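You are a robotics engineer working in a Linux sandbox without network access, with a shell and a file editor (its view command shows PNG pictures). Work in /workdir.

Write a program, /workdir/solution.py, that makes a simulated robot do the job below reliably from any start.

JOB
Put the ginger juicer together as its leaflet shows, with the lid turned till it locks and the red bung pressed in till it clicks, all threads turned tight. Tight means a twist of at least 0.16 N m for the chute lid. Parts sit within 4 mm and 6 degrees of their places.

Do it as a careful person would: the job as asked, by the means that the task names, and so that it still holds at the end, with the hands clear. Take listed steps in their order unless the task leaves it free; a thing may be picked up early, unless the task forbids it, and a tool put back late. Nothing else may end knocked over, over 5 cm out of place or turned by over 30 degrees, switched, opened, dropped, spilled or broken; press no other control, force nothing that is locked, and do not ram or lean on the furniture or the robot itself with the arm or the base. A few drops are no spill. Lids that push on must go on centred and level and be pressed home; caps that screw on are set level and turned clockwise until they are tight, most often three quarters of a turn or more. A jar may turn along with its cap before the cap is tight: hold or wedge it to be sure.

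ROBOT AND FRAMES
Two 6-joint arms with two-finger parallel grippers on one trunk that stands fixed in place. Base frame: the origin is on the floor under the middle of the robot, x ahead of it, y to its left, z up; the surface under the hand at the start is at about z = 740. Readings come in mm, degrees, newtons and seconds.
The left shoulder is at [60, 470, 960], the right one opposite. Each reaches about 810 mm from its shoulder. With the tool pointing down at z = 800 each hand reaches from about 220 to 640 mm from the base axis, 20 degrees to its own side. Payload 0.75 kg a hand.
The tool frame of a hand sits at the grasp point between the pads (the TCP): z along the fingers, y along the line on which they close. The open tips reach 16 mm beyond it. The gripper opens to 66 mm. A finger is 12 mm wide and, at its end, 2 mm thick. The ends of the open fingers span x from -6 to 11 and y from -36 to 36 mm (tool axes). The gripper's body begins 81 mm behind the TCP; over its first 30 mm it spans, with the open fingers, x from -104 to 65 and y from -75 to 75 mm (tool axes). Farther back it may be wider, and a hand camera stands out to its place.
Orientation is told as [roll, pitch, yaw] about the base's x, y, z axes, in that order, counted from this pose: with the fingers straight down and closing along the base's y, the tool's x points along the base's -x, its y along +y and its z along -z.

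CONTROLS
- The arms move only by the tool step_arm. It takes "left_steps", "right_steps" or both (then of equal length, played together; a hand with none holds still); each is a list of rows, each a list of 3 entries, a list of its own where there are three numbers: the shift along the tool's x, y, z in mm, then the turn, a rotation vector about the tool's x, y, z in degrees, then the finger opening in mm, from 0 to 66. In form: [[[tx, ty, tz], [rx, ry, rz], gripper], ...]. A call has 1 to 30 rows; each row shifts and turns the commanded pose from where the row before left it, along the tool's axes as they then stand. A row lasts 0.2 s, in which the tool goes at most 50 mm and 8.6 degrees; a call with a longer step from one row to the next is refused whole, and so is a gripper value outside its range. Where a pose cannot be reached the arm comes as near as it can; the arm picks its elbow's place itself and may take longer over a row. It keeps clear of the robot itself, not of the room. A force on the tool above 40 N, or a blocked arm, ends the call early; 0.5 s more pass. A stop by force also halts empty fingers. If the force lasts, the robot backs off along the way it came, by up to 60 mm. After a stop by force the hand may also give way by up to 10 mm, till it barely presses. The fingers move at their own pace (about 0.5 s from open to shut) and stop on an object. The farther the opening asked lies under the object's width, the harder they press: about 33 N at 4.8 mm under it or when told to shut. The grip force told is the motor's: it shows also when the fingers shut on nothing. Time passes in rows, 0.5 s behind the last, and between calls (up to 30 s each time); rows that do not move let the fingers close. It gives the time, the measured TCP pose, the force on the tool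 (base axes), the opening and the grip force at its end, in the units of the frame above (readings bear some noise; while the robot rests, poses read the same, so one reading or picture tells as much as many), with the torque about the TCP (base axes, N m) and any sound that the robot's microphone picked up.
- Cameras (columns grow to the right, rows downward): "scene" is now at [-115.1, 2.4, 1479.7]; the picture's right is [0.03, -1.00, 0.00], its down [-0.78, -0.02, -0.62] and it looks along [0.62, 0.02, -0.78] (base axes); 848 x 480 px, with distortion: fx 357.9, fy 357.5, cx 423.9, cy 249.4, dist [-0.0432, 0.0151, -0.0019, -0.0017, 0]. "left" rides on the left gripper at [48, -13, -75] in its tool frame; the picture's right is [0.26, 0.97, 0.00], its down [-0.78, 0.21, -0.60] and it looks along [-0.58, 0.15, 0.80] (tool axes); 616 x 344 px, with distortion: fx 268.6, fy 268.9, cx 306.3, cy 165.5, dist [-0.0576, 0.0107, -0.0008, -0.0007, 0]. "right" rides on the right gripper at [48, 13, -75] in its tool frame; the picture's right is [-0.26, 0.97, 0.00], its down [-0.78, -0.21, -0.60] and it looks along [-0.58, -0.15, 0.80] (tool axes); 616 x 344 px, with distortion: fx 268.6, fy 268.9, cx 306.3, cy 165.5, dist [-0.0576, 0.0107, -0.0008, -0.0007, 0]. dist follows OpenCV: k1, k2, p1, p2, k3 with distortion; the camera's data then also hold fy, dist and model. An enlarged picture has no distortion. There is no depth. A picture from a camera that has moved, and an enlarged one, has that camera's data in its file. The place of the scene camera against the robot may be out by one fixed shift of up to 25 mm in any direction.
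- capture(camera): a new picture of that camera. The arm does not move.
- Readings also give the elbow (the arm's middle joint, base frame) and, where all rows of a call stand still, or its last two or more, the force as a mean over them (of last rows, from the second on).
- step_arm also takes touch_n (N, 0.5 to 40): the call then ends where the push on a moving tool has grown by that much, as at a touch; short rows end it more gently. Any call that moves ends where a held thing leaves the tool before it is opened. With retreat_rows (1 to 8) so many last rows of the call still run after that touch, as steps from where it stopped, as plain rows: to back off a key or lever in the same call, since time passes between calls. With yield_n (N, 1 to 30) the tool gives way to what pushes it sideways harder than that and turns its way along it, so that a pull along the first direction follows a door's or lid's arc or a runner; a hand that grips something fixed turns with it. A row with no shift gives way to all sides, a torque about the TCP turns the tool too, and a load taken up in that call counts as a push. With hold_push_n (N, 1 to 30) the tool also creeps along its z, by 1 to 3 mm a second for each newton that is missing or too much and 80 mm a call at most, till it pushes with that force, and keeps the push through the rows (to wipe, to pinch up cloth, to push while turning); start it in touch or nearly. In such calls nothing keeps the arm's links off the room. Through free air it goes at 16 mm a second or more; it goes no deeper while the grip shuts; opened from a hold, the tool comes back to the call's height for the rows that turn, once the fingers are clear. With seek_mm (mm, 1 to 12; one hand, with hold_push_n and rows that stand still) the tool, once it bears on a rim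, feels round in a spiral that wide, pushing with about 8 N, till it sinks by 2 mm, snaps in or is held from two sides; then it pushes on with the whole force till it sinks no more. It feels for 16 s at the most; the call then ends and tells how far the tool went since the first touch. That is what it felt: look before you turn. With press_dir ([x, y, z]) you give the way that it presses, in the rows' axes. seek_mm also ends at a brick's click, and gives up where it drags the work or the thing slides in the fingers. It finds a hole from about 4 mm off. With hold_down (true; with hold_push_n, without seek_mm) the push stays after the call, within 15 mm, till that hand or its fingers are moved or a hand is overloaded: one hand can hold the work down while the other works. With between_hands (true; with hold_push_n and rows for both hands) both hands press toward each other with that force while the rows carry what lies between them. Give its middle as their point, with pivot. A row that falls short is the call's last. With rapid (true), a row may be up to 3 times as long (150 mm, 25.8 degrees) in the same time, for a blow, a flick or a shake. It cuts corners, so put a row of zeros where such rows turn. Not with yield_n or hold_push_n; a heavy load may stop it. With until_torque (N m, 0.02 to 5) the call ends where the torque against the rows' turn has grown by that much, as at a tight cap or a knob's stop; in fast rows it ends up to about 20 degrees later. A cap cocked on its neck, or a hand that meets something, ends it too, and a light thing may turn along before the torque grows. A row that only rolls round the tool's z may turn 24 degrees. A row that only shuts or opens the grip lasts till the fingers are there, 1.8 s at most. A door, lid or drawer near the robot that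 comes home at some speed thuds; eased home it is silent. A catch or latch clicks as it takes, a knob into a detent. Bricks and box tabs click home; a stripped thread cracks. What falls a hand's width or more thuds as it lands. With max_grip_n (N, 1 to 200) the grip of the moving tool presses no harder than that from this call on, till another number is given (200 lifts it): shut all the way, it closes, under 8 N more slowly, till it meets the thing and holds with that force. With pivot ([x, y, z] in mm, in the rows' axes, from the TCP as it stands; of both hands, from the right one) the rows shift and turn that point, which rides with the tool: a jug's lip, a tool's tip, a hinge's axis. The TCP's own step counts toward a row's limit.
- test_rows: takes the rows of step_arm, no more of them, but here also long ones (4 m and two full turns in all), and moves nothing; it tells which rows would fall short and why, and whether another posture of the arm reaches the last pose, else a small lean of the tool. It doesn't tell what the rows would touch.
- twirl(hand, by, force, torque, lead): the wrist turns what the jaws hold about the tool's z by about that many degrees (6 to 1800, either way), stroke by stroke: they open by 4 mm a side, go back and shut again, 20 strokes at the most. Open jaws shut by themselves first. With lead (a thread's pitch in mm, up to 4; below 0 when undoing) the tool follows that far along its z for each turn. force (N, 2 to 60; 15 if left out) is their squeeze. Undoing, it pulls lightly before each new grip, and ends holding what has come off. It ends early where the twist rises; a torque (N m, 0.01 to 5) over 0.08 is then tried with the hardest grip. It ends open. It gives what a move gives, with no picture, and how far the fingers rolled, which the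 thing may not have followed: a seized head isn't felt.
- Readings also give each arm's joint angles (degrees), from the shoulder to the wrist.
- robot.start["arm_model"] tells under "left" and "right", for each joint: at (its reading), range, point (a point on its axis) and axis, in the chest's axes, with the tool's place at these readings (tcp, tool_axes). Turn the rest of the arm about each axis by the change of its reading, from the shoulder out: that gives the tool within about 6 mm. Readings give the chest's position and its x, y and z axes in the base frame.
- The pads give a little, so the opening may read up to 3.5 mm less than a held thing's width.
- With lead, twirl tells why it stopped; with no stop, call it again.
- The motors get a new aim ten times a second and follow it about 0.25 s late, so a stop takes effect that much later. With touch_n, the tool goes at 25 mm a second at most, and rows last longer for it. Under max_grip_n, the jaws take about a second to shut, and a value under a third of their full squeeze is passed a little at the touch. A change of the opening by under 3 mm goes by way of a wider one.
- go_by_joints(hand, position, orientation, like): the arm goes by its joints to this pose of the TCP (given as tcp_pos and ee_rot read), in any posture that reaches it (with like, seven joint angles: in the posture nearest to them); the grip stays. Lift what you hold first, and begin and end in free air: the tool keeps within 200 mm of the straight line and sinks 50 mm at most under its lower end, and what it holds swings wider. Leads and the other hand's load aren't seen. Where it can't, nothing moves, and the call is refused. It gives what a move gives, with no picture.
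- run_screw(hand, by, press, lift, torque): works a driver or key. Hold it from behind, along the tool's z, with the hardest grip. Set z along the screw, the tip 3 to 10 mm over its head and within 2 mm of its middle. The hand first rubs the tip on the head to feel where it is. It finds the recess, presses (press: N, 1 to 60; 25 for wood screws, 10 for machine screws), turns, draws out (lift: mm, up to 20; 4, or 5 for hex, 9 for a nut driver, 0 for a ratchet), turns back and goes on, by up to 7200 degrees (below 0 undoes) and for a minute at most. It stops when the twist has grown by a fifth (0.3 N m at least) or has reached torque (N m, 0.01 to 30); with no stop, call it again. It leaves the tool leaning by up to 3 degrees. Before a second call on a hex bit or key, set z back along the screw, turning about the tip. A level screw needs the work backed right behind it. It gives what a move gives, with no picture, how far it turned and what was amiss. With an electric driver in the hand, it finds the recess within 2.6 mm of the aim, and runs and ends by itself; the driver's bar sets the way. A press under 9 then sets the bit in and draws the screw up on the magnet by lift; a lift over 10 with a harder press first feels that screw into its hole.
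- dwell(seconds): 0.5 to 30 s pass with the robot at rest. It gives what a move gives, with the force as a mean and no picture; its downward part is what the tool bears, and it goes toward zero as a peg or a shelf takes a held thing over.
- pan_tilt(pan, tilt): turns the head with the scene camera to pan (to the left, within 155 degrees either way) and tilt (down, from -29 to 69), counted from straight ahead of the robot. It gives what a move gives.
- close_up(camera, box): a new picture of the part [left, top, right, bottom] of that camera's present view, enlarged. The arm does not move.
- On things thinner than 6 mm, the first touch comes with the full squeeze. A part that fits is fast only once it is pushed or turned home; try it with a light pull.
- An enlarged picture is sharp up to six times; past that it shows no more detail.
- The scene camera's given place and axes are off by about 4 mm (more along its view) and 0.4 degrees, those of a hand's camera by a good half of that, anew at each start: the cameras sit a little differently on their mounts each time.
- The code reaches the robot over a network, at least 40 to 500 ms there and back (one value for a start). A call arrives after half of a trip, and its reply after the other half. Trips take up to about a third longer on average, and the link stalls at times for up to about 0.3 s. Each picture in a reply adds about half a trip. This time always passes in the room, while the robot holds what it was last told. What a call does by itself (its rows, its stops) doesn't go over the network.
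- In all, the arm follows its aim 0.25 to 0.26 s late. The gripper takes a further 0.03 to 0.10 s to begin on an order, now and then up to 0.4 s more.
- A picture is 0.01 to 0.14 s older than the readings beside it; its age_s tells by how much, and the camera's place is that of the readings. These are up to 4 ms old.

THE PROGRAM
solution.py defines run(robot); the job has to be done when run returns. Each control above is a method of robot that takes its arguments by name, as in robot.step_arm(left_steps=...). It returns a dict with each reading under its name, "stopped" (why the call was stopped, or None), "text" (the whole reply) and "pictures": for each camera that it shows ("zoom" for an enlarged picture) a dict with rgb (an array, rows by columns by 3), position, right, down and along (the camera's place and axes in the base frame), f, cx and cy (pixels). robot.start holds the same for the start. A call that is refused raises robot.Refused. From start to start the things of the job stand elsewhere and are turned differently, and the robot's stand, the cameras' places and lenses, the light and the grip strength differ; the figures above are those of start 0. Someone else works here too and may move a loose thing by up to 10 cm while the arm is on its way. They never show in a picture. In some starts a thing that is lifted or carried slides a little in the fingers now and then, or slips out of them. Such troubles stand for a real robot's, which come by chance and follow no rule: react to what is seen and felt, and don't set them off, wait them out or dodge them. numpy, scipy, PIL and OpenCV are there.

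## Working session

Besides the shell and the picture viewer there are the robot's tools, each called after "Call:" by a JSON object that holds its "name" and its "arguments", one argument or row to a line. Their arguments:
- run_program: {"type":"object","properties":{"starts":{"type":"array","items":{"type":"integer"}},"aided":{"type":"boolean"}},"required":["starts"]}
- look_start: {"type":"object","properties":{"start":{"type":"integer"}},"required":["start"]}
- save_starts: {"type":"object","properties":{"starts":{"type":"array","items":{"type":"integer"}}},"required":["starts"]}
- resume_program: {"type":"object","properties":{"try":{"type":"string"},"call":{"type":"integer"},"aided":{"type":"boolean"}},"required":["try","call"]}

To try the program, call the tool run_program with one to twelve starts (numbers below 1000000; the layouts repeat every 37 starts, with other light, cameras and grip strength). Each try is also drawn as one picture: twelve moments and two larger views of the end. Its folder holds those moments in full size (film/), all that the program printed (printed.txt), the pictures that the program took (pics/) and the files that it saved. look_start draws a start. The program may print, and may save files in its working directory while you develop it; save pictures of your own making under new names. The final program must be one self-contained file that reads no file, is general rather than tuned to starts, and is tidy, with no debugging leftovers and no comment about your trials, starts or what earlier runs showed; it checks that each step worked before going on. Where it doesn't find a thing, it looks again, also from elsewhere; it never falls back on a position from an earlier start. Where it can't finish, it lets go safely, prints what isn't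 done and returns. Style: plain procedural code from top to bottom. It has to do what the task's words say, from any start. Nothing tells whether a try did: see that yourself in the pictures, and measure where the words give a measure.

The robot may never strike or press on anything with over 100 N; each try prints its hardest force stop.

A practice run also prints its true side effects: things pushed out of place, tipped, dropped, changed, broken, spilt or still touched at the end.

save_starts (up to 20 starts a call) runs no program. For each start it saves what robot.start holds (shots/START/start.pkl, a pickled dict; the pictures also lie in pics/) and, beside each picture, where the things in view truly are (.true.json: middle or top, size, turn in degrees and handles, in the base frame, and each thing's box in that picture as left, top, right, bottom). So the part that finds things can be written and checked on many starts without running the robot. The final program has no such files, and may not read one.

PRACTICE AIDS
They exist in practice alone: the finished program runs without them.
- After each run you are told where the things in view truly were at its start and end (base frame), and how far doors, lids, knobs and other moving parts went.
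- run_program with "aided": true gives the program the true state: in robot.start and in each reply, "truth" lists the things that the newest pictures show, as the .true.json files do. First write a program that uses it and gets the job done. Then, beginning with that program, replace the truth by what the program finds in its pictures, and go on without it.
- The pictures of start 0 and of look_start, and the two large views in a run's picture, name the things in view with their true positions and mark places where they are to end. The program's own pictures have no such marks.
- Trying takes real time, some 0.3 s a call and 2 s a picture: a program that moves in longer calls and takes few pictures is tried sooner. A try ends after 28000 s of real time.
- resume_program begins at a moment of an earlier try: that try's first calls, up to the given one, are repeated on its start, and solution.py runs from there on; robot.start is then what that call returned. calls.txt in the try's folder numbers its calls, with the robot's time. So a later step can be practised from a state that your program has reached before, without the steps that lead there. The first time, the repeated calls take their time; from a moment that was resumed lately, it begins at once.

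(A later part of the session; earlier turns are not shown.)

Call:
{"name": "run_program", "arguments": {
  "starts": [148,149,150,151,152,153,155,156,158,159],
  "aided": true
}}

```text
start 148: the program ran to its end; ended at 1163 s after 531 calls; force stops 0; side effects: none; picture: runs/046_start148/film.png
truly, at the start (base frame, mm): juicer base middle [476.0, 58.0, 816.0], turned -177.0 degrees; juice cup middle [626.0, -222.0, 788.0], turned 3.0 degrees; froth sieve middle [320.0, -246.0, 764.0], turned 24.0 degrees; pulp cup middle [453.0, -217.0, 788.0], turned 36.0 degrees; juicing bowl middle [563.0, 306.0, 783.0], turned -169.0 degrees; wiper cage middle [353.0, 392.0, 772.0], turned 102.0 degrees; strainer screen middle [564.0, -71.0, 779.0], turned 175.0 degrees; juicer auger middle [359.0, 233.0, 780.0], turned 164.0 degrees; feed hopper middle [334.0, -126.0, 768.0], turned 143.0 degrees; ginger pusher middle [426.0, -60.0, 791.0], turned -14.0 degrees; spout bung middle [356.0, -342.0, 769.0], turned -91.0 degrees; chute lid middle [450.0, -417.0, 775.0], turned 62.0 degrees; juicer prep board middle [479.0, -20.0, 746.0], turned -91.0 degrees; bung holder middle [356.0, -342.0, 759.0], turned -91.0 degrees
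truly, at the end (base frame, mm): juicer base middle [476.0, 58.0, 816.0], turned -177.0 degrees; juice cup middle [575.0, 63.0, 798.0], turned 68.0 degrees; froth sieve middle [575.0, 62.0, 832.0], turned 127.0 degrees; pulp cup middle [378.0, 55.0, 798.0], turned 76.0 degrees; juicing bowl middle [479.0, 51.0, 883.0], turned -179.0 degrees; wiper cage middle [479.0, 60.0, 882.0], turned 17.0 degrees; strainer screen middle [478.0, 61.0, 884.0], turned 167.0 degrees; feed hopper middle [479.0, 60.0, 957.0], turned 161.0 degrees; ginger pusher middle [480.0, 60.0, 956.0], turned -42.0 degrees; spout bung middle [555.0, 62.0, 889.0], turned -5.0 degrees; chute lid middle [478.0, 61.0, 931.0], turned 7.0 degrees; bung holder middle [356.0, -343.0, 759.0], turned -91.0 degrees
Stepping back: INJECTED DROP of bowl at [526.  86. 968.]
Stepping back: INJECTED DROP of bung at [ 381. -124.  849.]
Stepping back: INJECTED DROP of auger at [366. 213. 847.]
Stepping back: INJECTED DROP of pusher at [422. -62. 920.]
The juicer is put together.
['heard: snap']

start 149: the program ran to its end; ended at 2163 s after 983 calls; force stops 0; side effects: jc bowl was dropped, not set down; jc lid was dropped, not set down; jc screen was dropped, not set down; jc juice was dropped, not set down; jc pulp was dropped, not set down; picture: runs/046_start149/film.png
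truly, at the start (base frame, mm): juicer base middle [543.0, -70.0, 816.0], turned -90.0 degrees; juice cup middle [507.0, -495.0, 776.0], turned -22.0 degrees; froth sieve middle [329.0, -67.0, 764.0], turned 126.0 degrees; pulp cup middle [397.0, -221.0, 788.0], turned -98.0 degrees; juicing bowl middle [597.0, 254.0, 783.0], turned 82.0 degrees; wiper cage middle [404.0, 330.0, 773.0], turned 69.0 degrees; strainer screen middle [365.0, 52.0, 779.0], turned 146.0 degrees; juicer auger middle [417.0, -59.0, 780.0], turned -70.0 degrees; feed hopper middle [341.0, -311.0, 768.0], turned 130.0 degrees; ginger pusher middle [631.0, -261.0, 791.0], turned 123.0 degrees; spout bung middle [365.0, -395.0, 769.0], turned -90.0 degrees; chute lid middle [580.0, -385.0, 778.0], turned -90.0 degrees; juicer prep board middle [480.0, -70.0, 746.0], turned -90.0 degrees; bung holder middle [365.0, -395.0, 759.0], turned -90.0 degrees
truly, at the end (base frame, mm): juicer base middle [543.0, -70.0, 816.0], turned -90.0 degrees; juice cup middle [540.0, 30.0, 798.0], turned 92.0 degrees; froth sieve middle [541.0, 29.0, 832.0], turned 147.0 degrees; pulp cup middle [540.0, -170.0, 798.0], turned -113.0 degrees; juicing bowl middle [548.0, -69.0, 883.0], turned -90.0 degrees; wiper cage middle [537.0, -69.0, 882.0], turned -63.0 degrees; strainer screen middle [537.0, -70.0, 884.0], turned 135.0 degrees; juicer auger middle [539.0, -70.0, 885.0], turned -89.0 degrees; feed hopper middle [538.0, -70.0, 957.0], turned 55.0 degrees; ginger pusher middle [537.0, -69.0, 956.0], turned 108.0 degrees; spout bung middle [532.0, 6.0, 897.0], turned 142.0 degrees; chute lid middle [538.0, -70.0, 931.0], turned 45.0 degrees; bung holder middle [364.0, -396.0, 759.0], turned -90.0 degrees
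Stepping back: INJECTED DROP of juice cup at [ 524. -471. 1060.]
Stepping back: INJECTED DROP of pulp cup at [ 399. -213. 1010.]
Stepping back: INJECTED DROP of sieve at [507.  26. 931.]
Stepping back: no hand can take the sieve to its place
Stepping back: the sieve is nowhere to be seen
Stepping back: no hand can take the sieve to its place
Stepping back: the sieve is nowhere to be seen
Stepping back: no hand can take the sieve to its place
Stepping back: the sieve is nowhere to be seen
Stepping back: no hand can take the sieve to its place
Stepping back: the sieve is nowhere to be seen
Stepping back: no hand can take the sieve to its place
Stepping back: the sieve is nowhere to be seen
Stepping back: no hand can take the sieve to its place
Stepping back: the sieve is nowhere to be seen
Stepping back: no hand can take the sieve to its place
Stepping back: the sieve is nowhere to be seen
Stepping back: no hand can take the sieve to its place
Stepping back: the sieve is nowhere to be seen
Stepping back: no hand can take the sieve to its place
Stepping back: the sieve is nowhere to be seen
Stepping back: no hand can take the sieve to its place
GIVEN UP sieve
Stepping back: INJECTED DROP of bowl at [550. 128. 988.]
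Stepping back: INJECTED DROP of bung at [ 452. -333.  972.]
Stepping back: the bung has shifted in the hand
Stepping back: the bung has shifted in the hand
Stepping back: INJECTED DROP of strainer at [ 374.   19. 1010.]
Stepping back: INJECTED DROP of lid at [ 557. -395.  965.]
The juicer is put together.
['heard: thud', 'heard: thud', 'heard: thud', 'heard: thud', 'heard: thud']

start 150: the program ran to its end; ended at 1112 s after 668 calls; force stops 0; side effects: none; picture: runs/046_start150/film.png
truly, at the start (base frame, mm): juicer base middle [552.0, -23.0, 816.0], turned -54.0 degrees; juice cup middle [581.0, -243.0, 788.0], turned -91.0 degrees; froth sieve middle [459.0, -425.0, 752.0], turned -145.0 degrees; pulp cup middle [360.0, -202.0, 788.0], turned 94.0 degrees; juicing bowl middle [603.0, 246.0, 783.0], turned 6.0 degrees; wiper cage middle [421.0, 349.0, 777.0], turned -36.0 degrees; strainer screen middle [404.0, 196.0, 779.0], turned 46.0 degrees; juicer auger middle [289.0, 371.0, 773.0], turned -167.0 degrees; feed hopper middle [328.0, -30.0, 768.0], turned 111.0 degrees; ginger pusher middle [308.0, -273.0, 791.0], turned 76.0 degrees; spout bung middle [353.0, -341.0, 769.0], turned -91.0 degrees; chute lid middle [574.0, -360.0, 778.0], turned 84.0 degrees; juicer prep board middle [472.0, -17.0, 746.0], turned -91.0 degrees; bung holder middle [353.0, -341.0, 759.0], turned -91.0 degrees
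truly, at the end (base frame, mm): juicer base middle [552.0, -23.0, 816.0], turned -55.0 degrees; juice cup middle [493.0, 57.0, 798.0], turned -39.0 degrees; froth sieve middle [492.0, 58.0, 832.0], turned -75.0 degrees; pulp cup middle [608.0, -105.0, 798.0], turned 6.0 degrees; juicing bowl middle [557.0, -17.0, 883.0], turned -55.0 degrees; wiper cage middle [551.0, -23.0, 882.0], turned -119.0 degrees; strainer screen middle [551.0, -24.0, 884.0], turned 140.0 degrees; juicer auger middle [550.0, -25.0, 885.0], turned 128.0 degrees; feed hopper middle [549.0, -22.0, 957.0], turned 12.0 degrees; ginger pusher middle [548.0, -23.0, 956.0], turned -140.0 degrees; spout bung middle [506.0, 40.0, 889.0], turned -4.0 degrees; chute lid middle [550.0, -24.0, 931.0], turned 12.0 degrees; bung holder middle [354.0, -341.0, 759.0], turned -91.0 degrees
Stepping back: INJECTED DROP of juice cup at [467.  34. 969.]
Stepping back: INJECTED DROP of sieve at [ 486. -362.  970.]
Stepping back: INJECTED DROP of bowl at [ 564.  238. 1004.]
Stepping back: the bung has not stayed on its seat
Stepping back: the fingers do not get round the bung
Stepping back: a straight move is out of reach
Stepping back: no hand can take the bung to its place
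Stepping back: INJECTED DROP of pusher at [ 462.  -97. 1052.]
The juicer is put together.
['heard: thud', 'heard: thud', 'heard: thud', 'heard: thud', 'heard: snap', 'heard: thud']

start 151: the program ran to its end; ended at 1935 s after 725 calls; force stops 0; side effects: none; picture: runs/046_start151/film.png
truly, at the start (base frame, mm): juicer base middle [584.0, 78.0, 816.0], turned 70.0 degrees; juice cup middle [471.0, -243.0, 788.0], turned -24.0 degrees; froth sieve middle [419.0, -112.0, 764.0], turned 70.0 degrees; pulp cup middle [425.0, 83.0, 788.0], turned 175.0 degrees; juicing bowl middle [628.0, 411.0, 783.0], turned -60.0 degrees; wiper cage middle [474.0, 475.0, 774.0], turned 100.0 degrees; strainer screen middle [322.0, 228.0, 779.0], turned 12.0 degrees; juicer auger middle [292.0, 327.0, 773.0], turned 88.0 degrees; feed hopper middle [422.0, 176.0, 768.0], turned -18.0 degrees; ginger pusher middle [335.0, -339.0, 760.0], turned -4.0 degrees; spout bung middle [365.0, -245.0, 769.0], turned -90.0 degrees; chute lid middle [594.0, -299.0, 778.0], turned 104.0 degrees; bung holder middle [365.0, -245.0, 759.0], turned -90.0 degrees; juicer prep board middle [480.0, 80.0, 746.0], turned -90.0 degrees
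truly, at the end (base frame, mm): juicer base middle [584.0, 78.0, 816.0], turned 70.0 degrees; juice cup middle [553.0, -15.0, 798.0], turned 67.0 degrees; froth sieve middle [381.0, -80.0, 764.0], turned 83.0 degrees; pulp cup middle [619.0, 170.0, 798.0], turned 65.0 degrees; juicing bowl middle [576.0, 79.0, 883.0], turned 69.0 degrees; wiper cage middle [585.0, 75.0, 882.0], turned 3.0 degrees; strainer screen middle [584.0, 76.0, 884.0], turned 50.0 degrees; feed hopper middle [586.0, 76.0, 957.0], turned 60.0 degrees; ginger pusher middle [587.0, 76.0, 956.0], turned 161.0 degrees; spout bung middle [558.0, 5.0, 889.0], turned -7.0 degrees; chute lid middle [585.0, 77.0, 931.0], turned -111.0 degrees
Stepping back: INJECTED DROP of pulp cup at [484. 122. 975.]
Stepping back: there is no clear way
Stepping back: INJECTED DROP of sieve at [435. -68. 923.]
Stepping back: no hand can take the sieve to its place
Stepping back: no hand can take the sieve to its place
Stepping back: no hand can take the sieve to its place
Stepping back: no hand can take the sieve to its place
Stepping back: no hand can take the sieve to its place
Stepping back: no hand can take the sieve to its place
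Stepping back: no hand can take the sieve to its place
Stepping back: no hand can take the sieve to its place
Stepping back: no hand can take the sieve to its place
Stepping back: no hand can take the sieve to its place
Stepping back: no hand can take the sieve to its place
Stepping back: no hand can take the sieve to its place
Stepping back: no hand can take the sieve to its place
Stepping back: no hand can take the sieve to its place
Stepping back: no hand can take the sieve to its place
Stepping back: no hand can take the sieve to its place
Stepping back: no hand can take the sieve to its place
Stepping back: no hand can take the sieve to its place
Stepping back: no hand can take the sieve to its place
GIVEN UP sieve
Stepping back: INJECTED DROP of strainer at [ 444.  147. 1006.]
The juicer is put together.
['heard: thud', 'heard: snap', 'heard: thud']

start 152: the program ran to its end; ended at 928 s after 542 calls; force stops 0; side effects: none; picture: runs/046_start152/film.png
truly, at the start (base frame, mm): juicer base middle [600.0, 48.0, 816.0], turned -117.0 degrees; juice cup middle [640.0, -157.0, 788.0], turned -89.0 degrees; froth sieve middle [375.0, -165.0, 764.0], turned 1.0 degrees; pulp cup middle [554.0, -212.0, 788.0], turned 30.0 degrees; juicing bowl middle [628.0, 311.0, 783.0], turned -89.0 degrees; wiper cage middle [492.0, 450.0, 772.0], turned -58.0 degrees; strainer screen middle [404.0, 143.0, 779.0], turned 29.0 degrees; juicer auger middle [480.0, 316.0, 780.0], turned 158.0 degrees; feed hopper middle [392.0, -48.0, 768.0], turned 176.0 degrees; ginger pusher middle [391.0, -383.0, 760.0], turned -8.0 degrees; spout bung middle [416.0, -283.0, 769.0], turned -89.0 degrees; chute lid middle [519.0, -349.0, 776.0], turned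 142.0 degrees; bung holder middle [416.0, -283.0, 759.0], turned -89.0 degrees; juicer prep board middle [527.0, 44.0, 746.0], turned -89.0 degrees
truly, at the end (base frame, mm): juicer base middle [600.0, 48.0, 816.0], turned -117.0 degrees; juice cup middle [643.0, 137.0, 798.0], turned -26.0 degrees; froth sieve middle [644.0, 137.0, 832.0], turned -50.0 degrees; pulp cup middle [554.0, -39.0, 798.0], turned 43.0 degrees; juicing bowl middle [608.0, 46.0, 883.0], turned -118.0 degrees; wiper cage middle [598.0, 50.0, 882.0], turned -164.0 degrees; strainer screen middle [598.0, 49.0, 884.0], turned -41.0 degrees; juicer auger middle [598.0, 49.0, 885.0], turned -117.0 degrees; feed hopper middle [600.0, 49.0, 957.0], turned 150.0 degrees; ginger pusher middle [599.0, 49.0, 956.0], turned 67.0 degrees; spout bung middle [635.0, 118.0, 889.0], turned -40.0 degrees; chute lid middle [599.0, 50.0, 931.0], turned 66.0 degrees
Stepping back: the sieve is not where it was
Stepping back: INJECTED DROP of strainer at [ 428.  165. 1049.]
Stepping back: INJECTED DROP of lid at [ 589. -132. 1029.]
The juicer is put together.
['heard: snap', 'heard: thud', 'heard: thud']

start 153: the program ran to its end; ended at 1516 s after 628 calls; force stops 0; side effects: none; picture: runs/046_start153/film.png
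truly, at the start (base frame, mm): juicer base middle [621.0, 133.0, 816.0], turned -94.0 degrees; juice cup middle [464.0, -211.0, 788.0], turned -37.0 degrees; froth sieve middle [390.0, 129.0, 764.0], turned -150.0 degrees; pulp cup middle [434.0, -98.0, 788.0], turned -144.0 degrees; juicing bowl middle [654.0, 421.0, 783.0], turned -10.0 degrees; wiper cage middle [389.0, 399.0, 777.0], turned 41.0 degrees; strainer screen middle [342.0, 237.0, 779.0], turned -55.0 degrees; juicer auger middle [377.0, 525.0, 772.0], turned 16.0 degrees; feed hopper middle [418.0, 23.0, 768.0], turned -18.0 degrees; ginger pusher middle [321.0, -82.0, 791.0], turned -123.0 degrees; spout bung middle [365.0, -209.0, 769.0], turned -90.0 degrees; chute lid middle [580.0, -200.0, 778.0], turned -90.0 degrees; juicer prep board middle [481.0, 116.0, 746.0], turned -90.0 degrees; bung holder middle [365.0, -209.0, 759.0], turned -90.0 degrees
truly, at the end (base frame, mm): juicer base middle [621.0, 133.0, 816.0], turned -94.0 degrees; juice cup middle [625.0, 232.0, 798.0], turned 54.0 degrees; froth sieve middle [537.0, 251.0, 769.0], turned 145.0 degrees; pulp cup middle [612.0, 34.0, 798.0], turned 167.0 degrees; juicing bowl middle [627.0, 135.0, 883.0], turned -94.0 degrees; wiper cage middle [617.0, 135.0, 882.0], turned -81.0 degrees; strainer screen middle [617.0, 135.0, 884.0], turned -127.0 degrees; feed hopper middle [618.0, 135.0, 957.0], turned 57.0 degrees; ginger pusher middle [618.0, 135.0, 956.0], turned -57.0 degrees; spout bung middle [623.0, 211.0, 889.0], turned 113.0 degrees; chute lid middle [617.0, 134.0, 931.0], turned 97.0 degrees
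Stepping back: INJECTED DROP of sieve at [591. 217. 929.]
Stepping back: no hand can take the sieve to its place
Stepping back: no hand can take the sieve to its place
Stepping back: no hand can take the sieve to its place
Stepping back: no hand can take the sieve to its place
Stepping back: no hand can take the sieve to its place
Stepping back: no hand can take the sieve to its place
Stepping back: no hand can take the sieve to its place
Stepping back: no hand can take the sieve to its place
Stepping back: no hand can take the sieve to its place
Stepping back: no hand can take the sieve to its place
Stepping back: no hand can take the sieve to its place
Stepping back: no hand can take the sieve to its place
Stepping back: no hand can take the sieve to its place
Stepping back: no hand can take the sieve to its place
Stepping back: no hand can take the sieve to its place
Stepping back: no hand can take the sieve to its place
Stepping back: no hand can take the sieve to its place
Stepping back: no hand can take the sieve to its place
Stepping back: no hand can take the sieve to its place
GIVEN UP sieve
Stepping back: INJECTED DROP of lid at [ 452. -106.  848.]
Stepping back: INJECTED DROP of hopper at [ 435.   57. 1059.]
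The juicer is put together.
['heard: snap', 'heard: thud']

start 155: the program ran to its end; ended at 1242 s after 591 calls; force stops 0; side effects: jc pusher on the floor; picture: runs/046_start155/film.png
truly, at the start (base frame, mm): juicer base middle [543.0, 30.0, 816.0], turned -90.0 degrees; juice cup middle [673.0, -83.0, 782.0], turned -42.0 degrees; froth sieve middle [589.0, -182.0, 764.0], turned 47.0 degrees; pulp cup middle [469.0, -203.0, 788.0], turned -76.0 degrees; juicing bowl middle [628.0, 346.0, 783.0], turned -89.0 degrees; wiper cage middle [455.0, 438.0, 772.0], turned -40.0 degrees; strainer screen middle [393.0, 50.0, 779.0], turned -21.0 degrees; juicer auger middle [295.0, 253.0, 774.0], turned -158.0 degrees; feed hopper middle [354.0, -157.0, 768.0], turned 81.0 degrees; ginger pusher middle [437.0, -129.0, 791.0], turned -173.0 degrees; spout bung middle [365.0, -295.0, 769.0], turned -90.0 degrees; chute lid middle [589.0, -372.0, 774.0], turned -16.0 degrees; juicer prep board middle [480.0, 30.0, 746.0], turned -90.0 degrees; bung holder middle [365.0, -295.0, 759.0], turned -90.0 degrees
truly, at the end (base frame, mm): juicer base middle [543.0, 30.0, 816.0], turned -90.0 degrees; juice cup middle [539.0, 130.0, 798.0], turned -67.0 degrees; froth sieve middle [539.0, 129.0, 832.0], turned 137.0 degrees; pulp cup middle [539.0, -69.0, 798.0], turned -91.0 degrees; juicing bowl middle [549.0, 32.0, 883.0], turned -91.0 degrees; wiper cage middle [539.0, 31.0, 882.0], turned -151.0 degrees; strainer screen middle [539.0, 32.0, 884.0], turned 22.0 degrees; feed hopper middle [539.0, 31.0, 957.0], turned 96.0 degrees; spout bung middle [540.0, 108.0, 889.0], turned 106.0 degrees; chute lid middle [539.0, 31.0, 931.0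], turned -74.0 degrees; bung holder middle [365.0, -295.0, 759.0], turned -90.0 degrees
Stepping back: the juice cup is not where it was
Stepping back: INJECTED DROP of pusher at [ 484.   23. 1121.]
Stepping back: the pusher is nowhere to be seen
Stepping back: the pusher is nowhere to be seen
Stepping back: the pusher is nowhere to be seen
Stepping back: the pusher is nowhere to be seen
Stepping back: the pusher is nowhere to be seen
Stepping back: the pusher is nowhere to be seen
GIVEN UP pusher
The juicer is put together.
['heard: snap', 'heard: thud, thud, thud', 'heard: thud']

start 156: the program ran to its end; ended at 1469 s after 424 calls; force stops 0; side effects: none; picture: runs/046_start156/film.png
truly, at the start (base frame, mm): juicer base middle [609.0, 95.0, 816.0], turned -94.0 degrees; juice cup middle [420.0, -10.0, 788.0], turned -151.0 degrees; froth sieve middle [468.0, 127.0, 764.0], turned -155.0 degrees; pulp cup middle [462.0, -318.0, 776.0], turned 133.0 degrees; juicing bowl middle [509.0, 452.0, 783.0], turned 176.0 degrees; wiper cage middle [383.0, 296.0, 777.0], turned 110.0 degrees; strainer screen middle [566.0, 309.0, 779.0], turned -10.0 degrees; juicer auger middle [384.0, 196.0, 780.0], turned -108.0 degrees; feed hopper middle [508.0, -154.0, 768.0], turned -44.0 degrees; ginger pusher middle [551.0, -337.0, 779.0], turned -115.0 degrees; spout bung middle [413.0, -229.0, 769.0], turned -90.0 degrees; chute lid middle [642.0, -218.0, 778.0], turned -176.0 degrees; bung holder middle [413.0, -229.0, 759.0], turned -90.0 degrees; juicer prep board middle [529.0, 95.0, 746.0], turned -90.0 degrees
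truly, at the end (base frame, mm): juicer base middle [609.0, 95.0, 816.0], turned -94.0 degrees; juice cup middle [615.0, 194.0, 798.0], turned -133.0 degrees; froth sieve middle [616.0, 193.0, 832.0], turned -98.0 degrees; pulp cup middle [601.0, -3.0, 798.0], turned -167.0 degrees; juicing bowl middle [410.0, 620.0, 771.0], turned 152.0 degrees; wiper cage middle [383.0, 296.0, 777.0], turned 110.0 degrees; strainer screen middle [566.0, 309.0, 779.0], turned -10.0 degrees; juicer auger middle [384.0, 196.0, 780.0], turned -108.0 degrees; feed hopper middle [508.0, -154.0, 768.0], turned -44.0 degrees; ginger pusher middle [552.0, -338.0, 779.0], turned -112.0 degrees; spout bung middle [413.0, -229.0, 769.0], turned -90.0 degrees; chute lid middle [642.0, -218.0, 778.0], turned -176.0 degrees
Stepping back: INJECTED DROP of juice cup at [426.  -0. 936.]
Stepping back: INJECTED DROP of pulp cup at [ 545. -236.  999.]
Stepping back: the pulp cup is not where it was
Stepping back: the pulp cup is not where it was
Stepping back: the sieve is not where it was
Stepping back: no hand can take the sieve to its place
Stepping back: INJECTED DROP of bowl at [ 495.  501. 1008.]
Stepping back: a move was stopped: stopped in row 8 (left hand): the held thing left the tool; the commanded pose is now the measured one
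Stepping back: the bowl is nowhere to be seen
Stepping back: the bowl is nowhere to be seen
Stepping back: the bowl is nowhere to be seen
Stepping back: the bowl is nowhere to be seen
Stepping back: the bowl is nowhere to be seen
Stepping back: the bowl is nowhere to be seen
Not done: mount the bowl, mount the bung, fasten the bung, mount the cage, mount the strainer, mount the auger, mount the lid, fasten the lid, mount the hopper, mount the pusher
['heard: thud', 'heard: thud']

start 158: the program ran to its end; ended at 4044 s after 1293 calls; force stops 0; side effects: jc wiper is still touched; jc pulp was dropped, not set down; jc lid was dropped, not set down; jc auger was dropped, not set down; picture: runs/046_start158/film.png
truly, at the start (base frame, mm): juicer base middle [493.0, 30.0, 816.0], turned -90.0 degrees; juice cup middle [660.0, -168.0, 768.0], turned 84.0 degrees; froth sieve middle [299.0, -156.0, 764.0], turned 160.0 degrees; pulp cup middle [394.0, -193.0, 788.0], turned 180.0 degrees; juicing bowl middle [551.0, 296.0, 783.0], turned -45.0 degrees; wiper cage middle [296.0, 142.0, 777.0], turned -138.0 degrees; strainer screen middle [344.0, 24.0, 779.0], turned 100.0 degrees; juicer auger middle [245.0, 368.0, 774.0], turned 153.0 degrees; feed hopper middle [424.0, -385.0, 756.0], turned -109.0 degrees; ginger pusher middle [301.0, -67.0, 791.0], turned 23.0 degrees; spout bung middle [315.0, -295.0, 769.0], turned -90.0 degrees; chute lid middle [522.0, -260.0, 778.0], turned -5.0 degrees; bung holder middle [315.0, -295.0, 759.0], turned -90.0 degrees; juicer prep board middle [430.0, 30.0, 746.0], turned -90.0 degrees
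truly, at the end (base frame, mm): juicer base middle [493.0, 30.0, 816.0], turned -90.0 degrees; juice cup middle [491.0, 128.0, 798.0], turned 38.0 degrees; froth sieve middle [492.0, 129.0, 832.0], turned 172.0 degrees; pulp cup middle [490.0, -68.0, 798.0], turned 64.0 degrees; juicing bowl middle [498.0, 32.0, 883.0], turned -90.0 degrees; wiper cage middle [212.0, 160.0, 777.0], turned 0.0 degrees; strainer screen middle [489.0, 30.0, 884.0], turned 105.0 degrees; juicer auger middle [239.0, 109.0, 764.0], turned -65.0 degrees; feed hopper middle [340.0, 55.0, 768.0], turned -153.0 degrees; ginger pusher middle [301.0, -66.0, 791.0], turned 24.0 degrees; spout bung middle [488.0, 107.0, 889.0], turned -54.0 degrees; chute lid middle [488.0, 30.0, 931.0], turned -104.0 degrees; bung holder middle [314.0, -296.0, 759.0], turned -90.0 degrees
untered in matmul
  body['T'] = T @ on_base
/workdir/src/10_geometry.py:39: RuntimeWarning: invalid value encountered in matmul
  return frame(-T[:3, :3].T @ T[:3, 3], T[:3, :3].T)
/workdir/src/10_geometry.py:43: RuntimeWarning: invalid value encountered in matmul
  return np.asarray(points, float) @ T[:3, :3].T + T[:3, 3]
/workdir/src/30_fitting.py:18: RuntimeWarning: invalid value encountered in matmul
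  p = (np.atleast_2d(points) - view['T'][:3, 3]) @ view['T'][:3, :3]
/workdir/src/30_fitting.py:163: RuntimeWarning: invalid value encountered in matmul
  f.setdefault('doubt', f['root'] @ f['root'].T)
/workdir/src/70_planning.py:99: RuntimeWarning: invalid value encountered in matmul
  T = base @ frame(PARTS[name]['seat'])
<string>:10: RuntimeWarning: invalid value encountered in matmul
GIVEN UP juice cup
Stepping back: data must be finite, check for nan or inf values
/workdir/src/68_finding.py:47: RuntimeWarning: invalid value encountered in matmul
  riding = [inverse(juicer[0]['T']) @ body['T'] for body in juicer]
Stepping back: data must be finite, check for nan or inf values
Stepping back: data must be finite, check for nan or inf values
Stepping back: data must be finite, check for nan or inf values
Stepping back: data must be finite, check for nan or inf values
Stepping back: data must be finite, check for nan or inf values
Stepping back: data must be finite, check for nan or inf values
Stepping back: data must be finite, check for nan or inf values
Stepping back: data must be finite, check for nan or inf values
Stepping back: data must be finite, check for nan or inf values
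Stepping back: data must be finite, check for nan or inf values
Stepping back: data must be finite, check for nan or inf values
Stepping back: data must be finite, check for nan or inf values
Stepping back: data must be finite, check for nan or inf values
Stepping back: data must be finite, check for nan or inf values
Stepping back: data must be finite, check for nan or inf values
Stepping back: data must be finite, check for nan or inf values
Stepping back: data must be finite, check for nan or inf values
Stepping back: data must be finite, check for nan or inf values
Stepping back: data must be finite, check for nan or inf values
GIVEN UP pulp cup
Not done: mount the sieve, mount the bowl, mount the bung, fasten the bung, mount the lid, fasten the lid, mount the hopper, mount the pusher
['heard: thud', 'heard: snap', 'heard: thud', 'heard: thud', 'heard: thud', 'heard: thud']

start 159: the program ran to its end; ended at 1708 s after 766 calls; force stops 0; side effects: none; picture: runs/046_start159/film.png
truly, at the start (base frame, mm): juicer base middle [587.0, 72.0, 816.0], turned 106.0 degrees; juice cup middle [559.0, -155.0, 788.0], turned -68.0 degrees; froth sieve middle [328.0, -173.0, 764.0], turned -126.0 degrees; pulp cup middle [346.0, 76.0, 788.0], turned -18.0 degrees; juicing bowl middle [585.0, 346.0, 783.0], turned -90.0 degrees; wiper cage middle [438.0, 492.0, 771.0], turned -33.0 degrees; strainer screen middle [353.0, 271.0, 779.0], turned 32.0 degrees; juicer auger middle [453.0, 361.0, 780.0], turned -161.0 degrees; feed hopper middle [337.0, -48.0, 768.0], turned -156.0 degrees; ginger pusher middle [435.0, -248.0, 791.0], turned 93.0 degrees; spout bung middle [365.0, -245.0, 769.0], turned -90.0 degrees; chute lid middle [580.0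, -337.0, 773.0], turned -128.0 degrees; bung holder middle [365.0, -245.0, 759.0], turned -90.0 degrees; juicer prep board middle [480.0, 80.0, 746.0], turned -90.0 degrees
truly, at the end (base frame, mm): juicer base middle [588.0, 72.0, 816.0], turned 107.0 degrees; juice cup middle [619.0, -22.0, 798.0], turned -86.0 degrees; froth sieve middle [620.0, -22.0, 832.0], turned 75.0 degrees; pulp cup middle [563.0, 167.0, 798.0], turned 84.0 degrees; juicing bowl middle [581.0, 69.0, 883.0], turned 106.0 degrees; wiper cage middle [590.0, 73.0, 882.0], turned -9.0 degrees; strainer screen middle [590.0, 73.0, 884.0], turned 111.0 degrees; feed hopper middle [590.0, 72.0, 957.0], turned -74.0 degrees; ginger pusher middle [590.0, 72.0, 956.0], turned 123.0 degrees; chute lid middle [590.0, 72.0, 931.0], turned 68.0 degrees
Stepping back: the bowl is not where it was
Stepping back: INJECTED DROP of bowl at [539. 231. 957.]
Stepping back: the bowl is nowhere to be seen
Stepping back: a move was stopped: stopped in row 9 (left hand): the held thing left the tool; the commanded pose is now the measured one
Stepping back: INJECTED DROP of bung at [505. -66. 951.]
Stepping back: the bung is not where it was
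Stepping back: the bung is not where it was
Stepping back: the bung is not between the fingers
Stepping back: no hand can take the bung to its place
Stepping back: no hand can take the bung to its place
Stepping back: no hand can take the bung to its place
Stepping back: no hand can take the bung to its place
Stepping back: no hand can take the bung to its place
Stepping back: no hand can take the bung to its place
Stepping back: no hand can take the bung to its place
Stepping back: no hand can take the bung to its place
Stepping back: no hand can take the bung to its place
Stepping back: no hand can take the bung to its place
Stepping back: no hand can take the bung to its place
Stepping back: no hand can take the bung to its place
Stepping back: no hand can take the bung to its place
GIVEN UP bung
Stepping back: INJECTED DROP of cage at [ 402.  468. 1010.]
Stepping back: INJECTED DROP of strainer at [ 327.  288. 1001.]
Stepping back: INJECTED DROP of lid at [ 539. -213.  847.]
The juicer is put together.
['heard: thud', 'heard: thud', 'heard: thud', 'heard: thud', 'heard: thud']
```

```bash
cd /workdir; ls; wc -l src/*.py; head -c 600 solution.py; ls runs | tail -15
```

```text
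dev
pics
runs
shots
solution.py
src
start0
   235 src/10_geometry.py
   122 src/20_shapes.py
   190 src/30_fitting.py
    60 src/40_arm.py
   185 src/50_motion.py
   134 src/55_routes.py
   165 src/60_looking.py
   315 src/65_survey.py
   170 src/68_finding.py
   178 src/70_planning.py
   309 src/80_handling.py
   103 src/82_fetching.py
   164 src/85_fastening.py
   100 src/90_main.py
  2430 total
DROPS={'juice cup':0.15,'pulp cup':0.3,'sieve':0.4,'bowl':0.4,'bung':0.4,'cage':0.5,'strainer':0.5,'auger':0.5,'lid':0.5,'hopper':0.5,'pusher':0.4}
exec(open('/workdir/dev/harness.py').read())
dev_run=run
def run(robot): dev_run(robot)
045_start66
045_start80
045_start83
045_start90
045_start99
046_start148
046_start149
046_start150
046_start151
046_start152
046_start153
046_start155
046_start156
046_start158
046_start159
```

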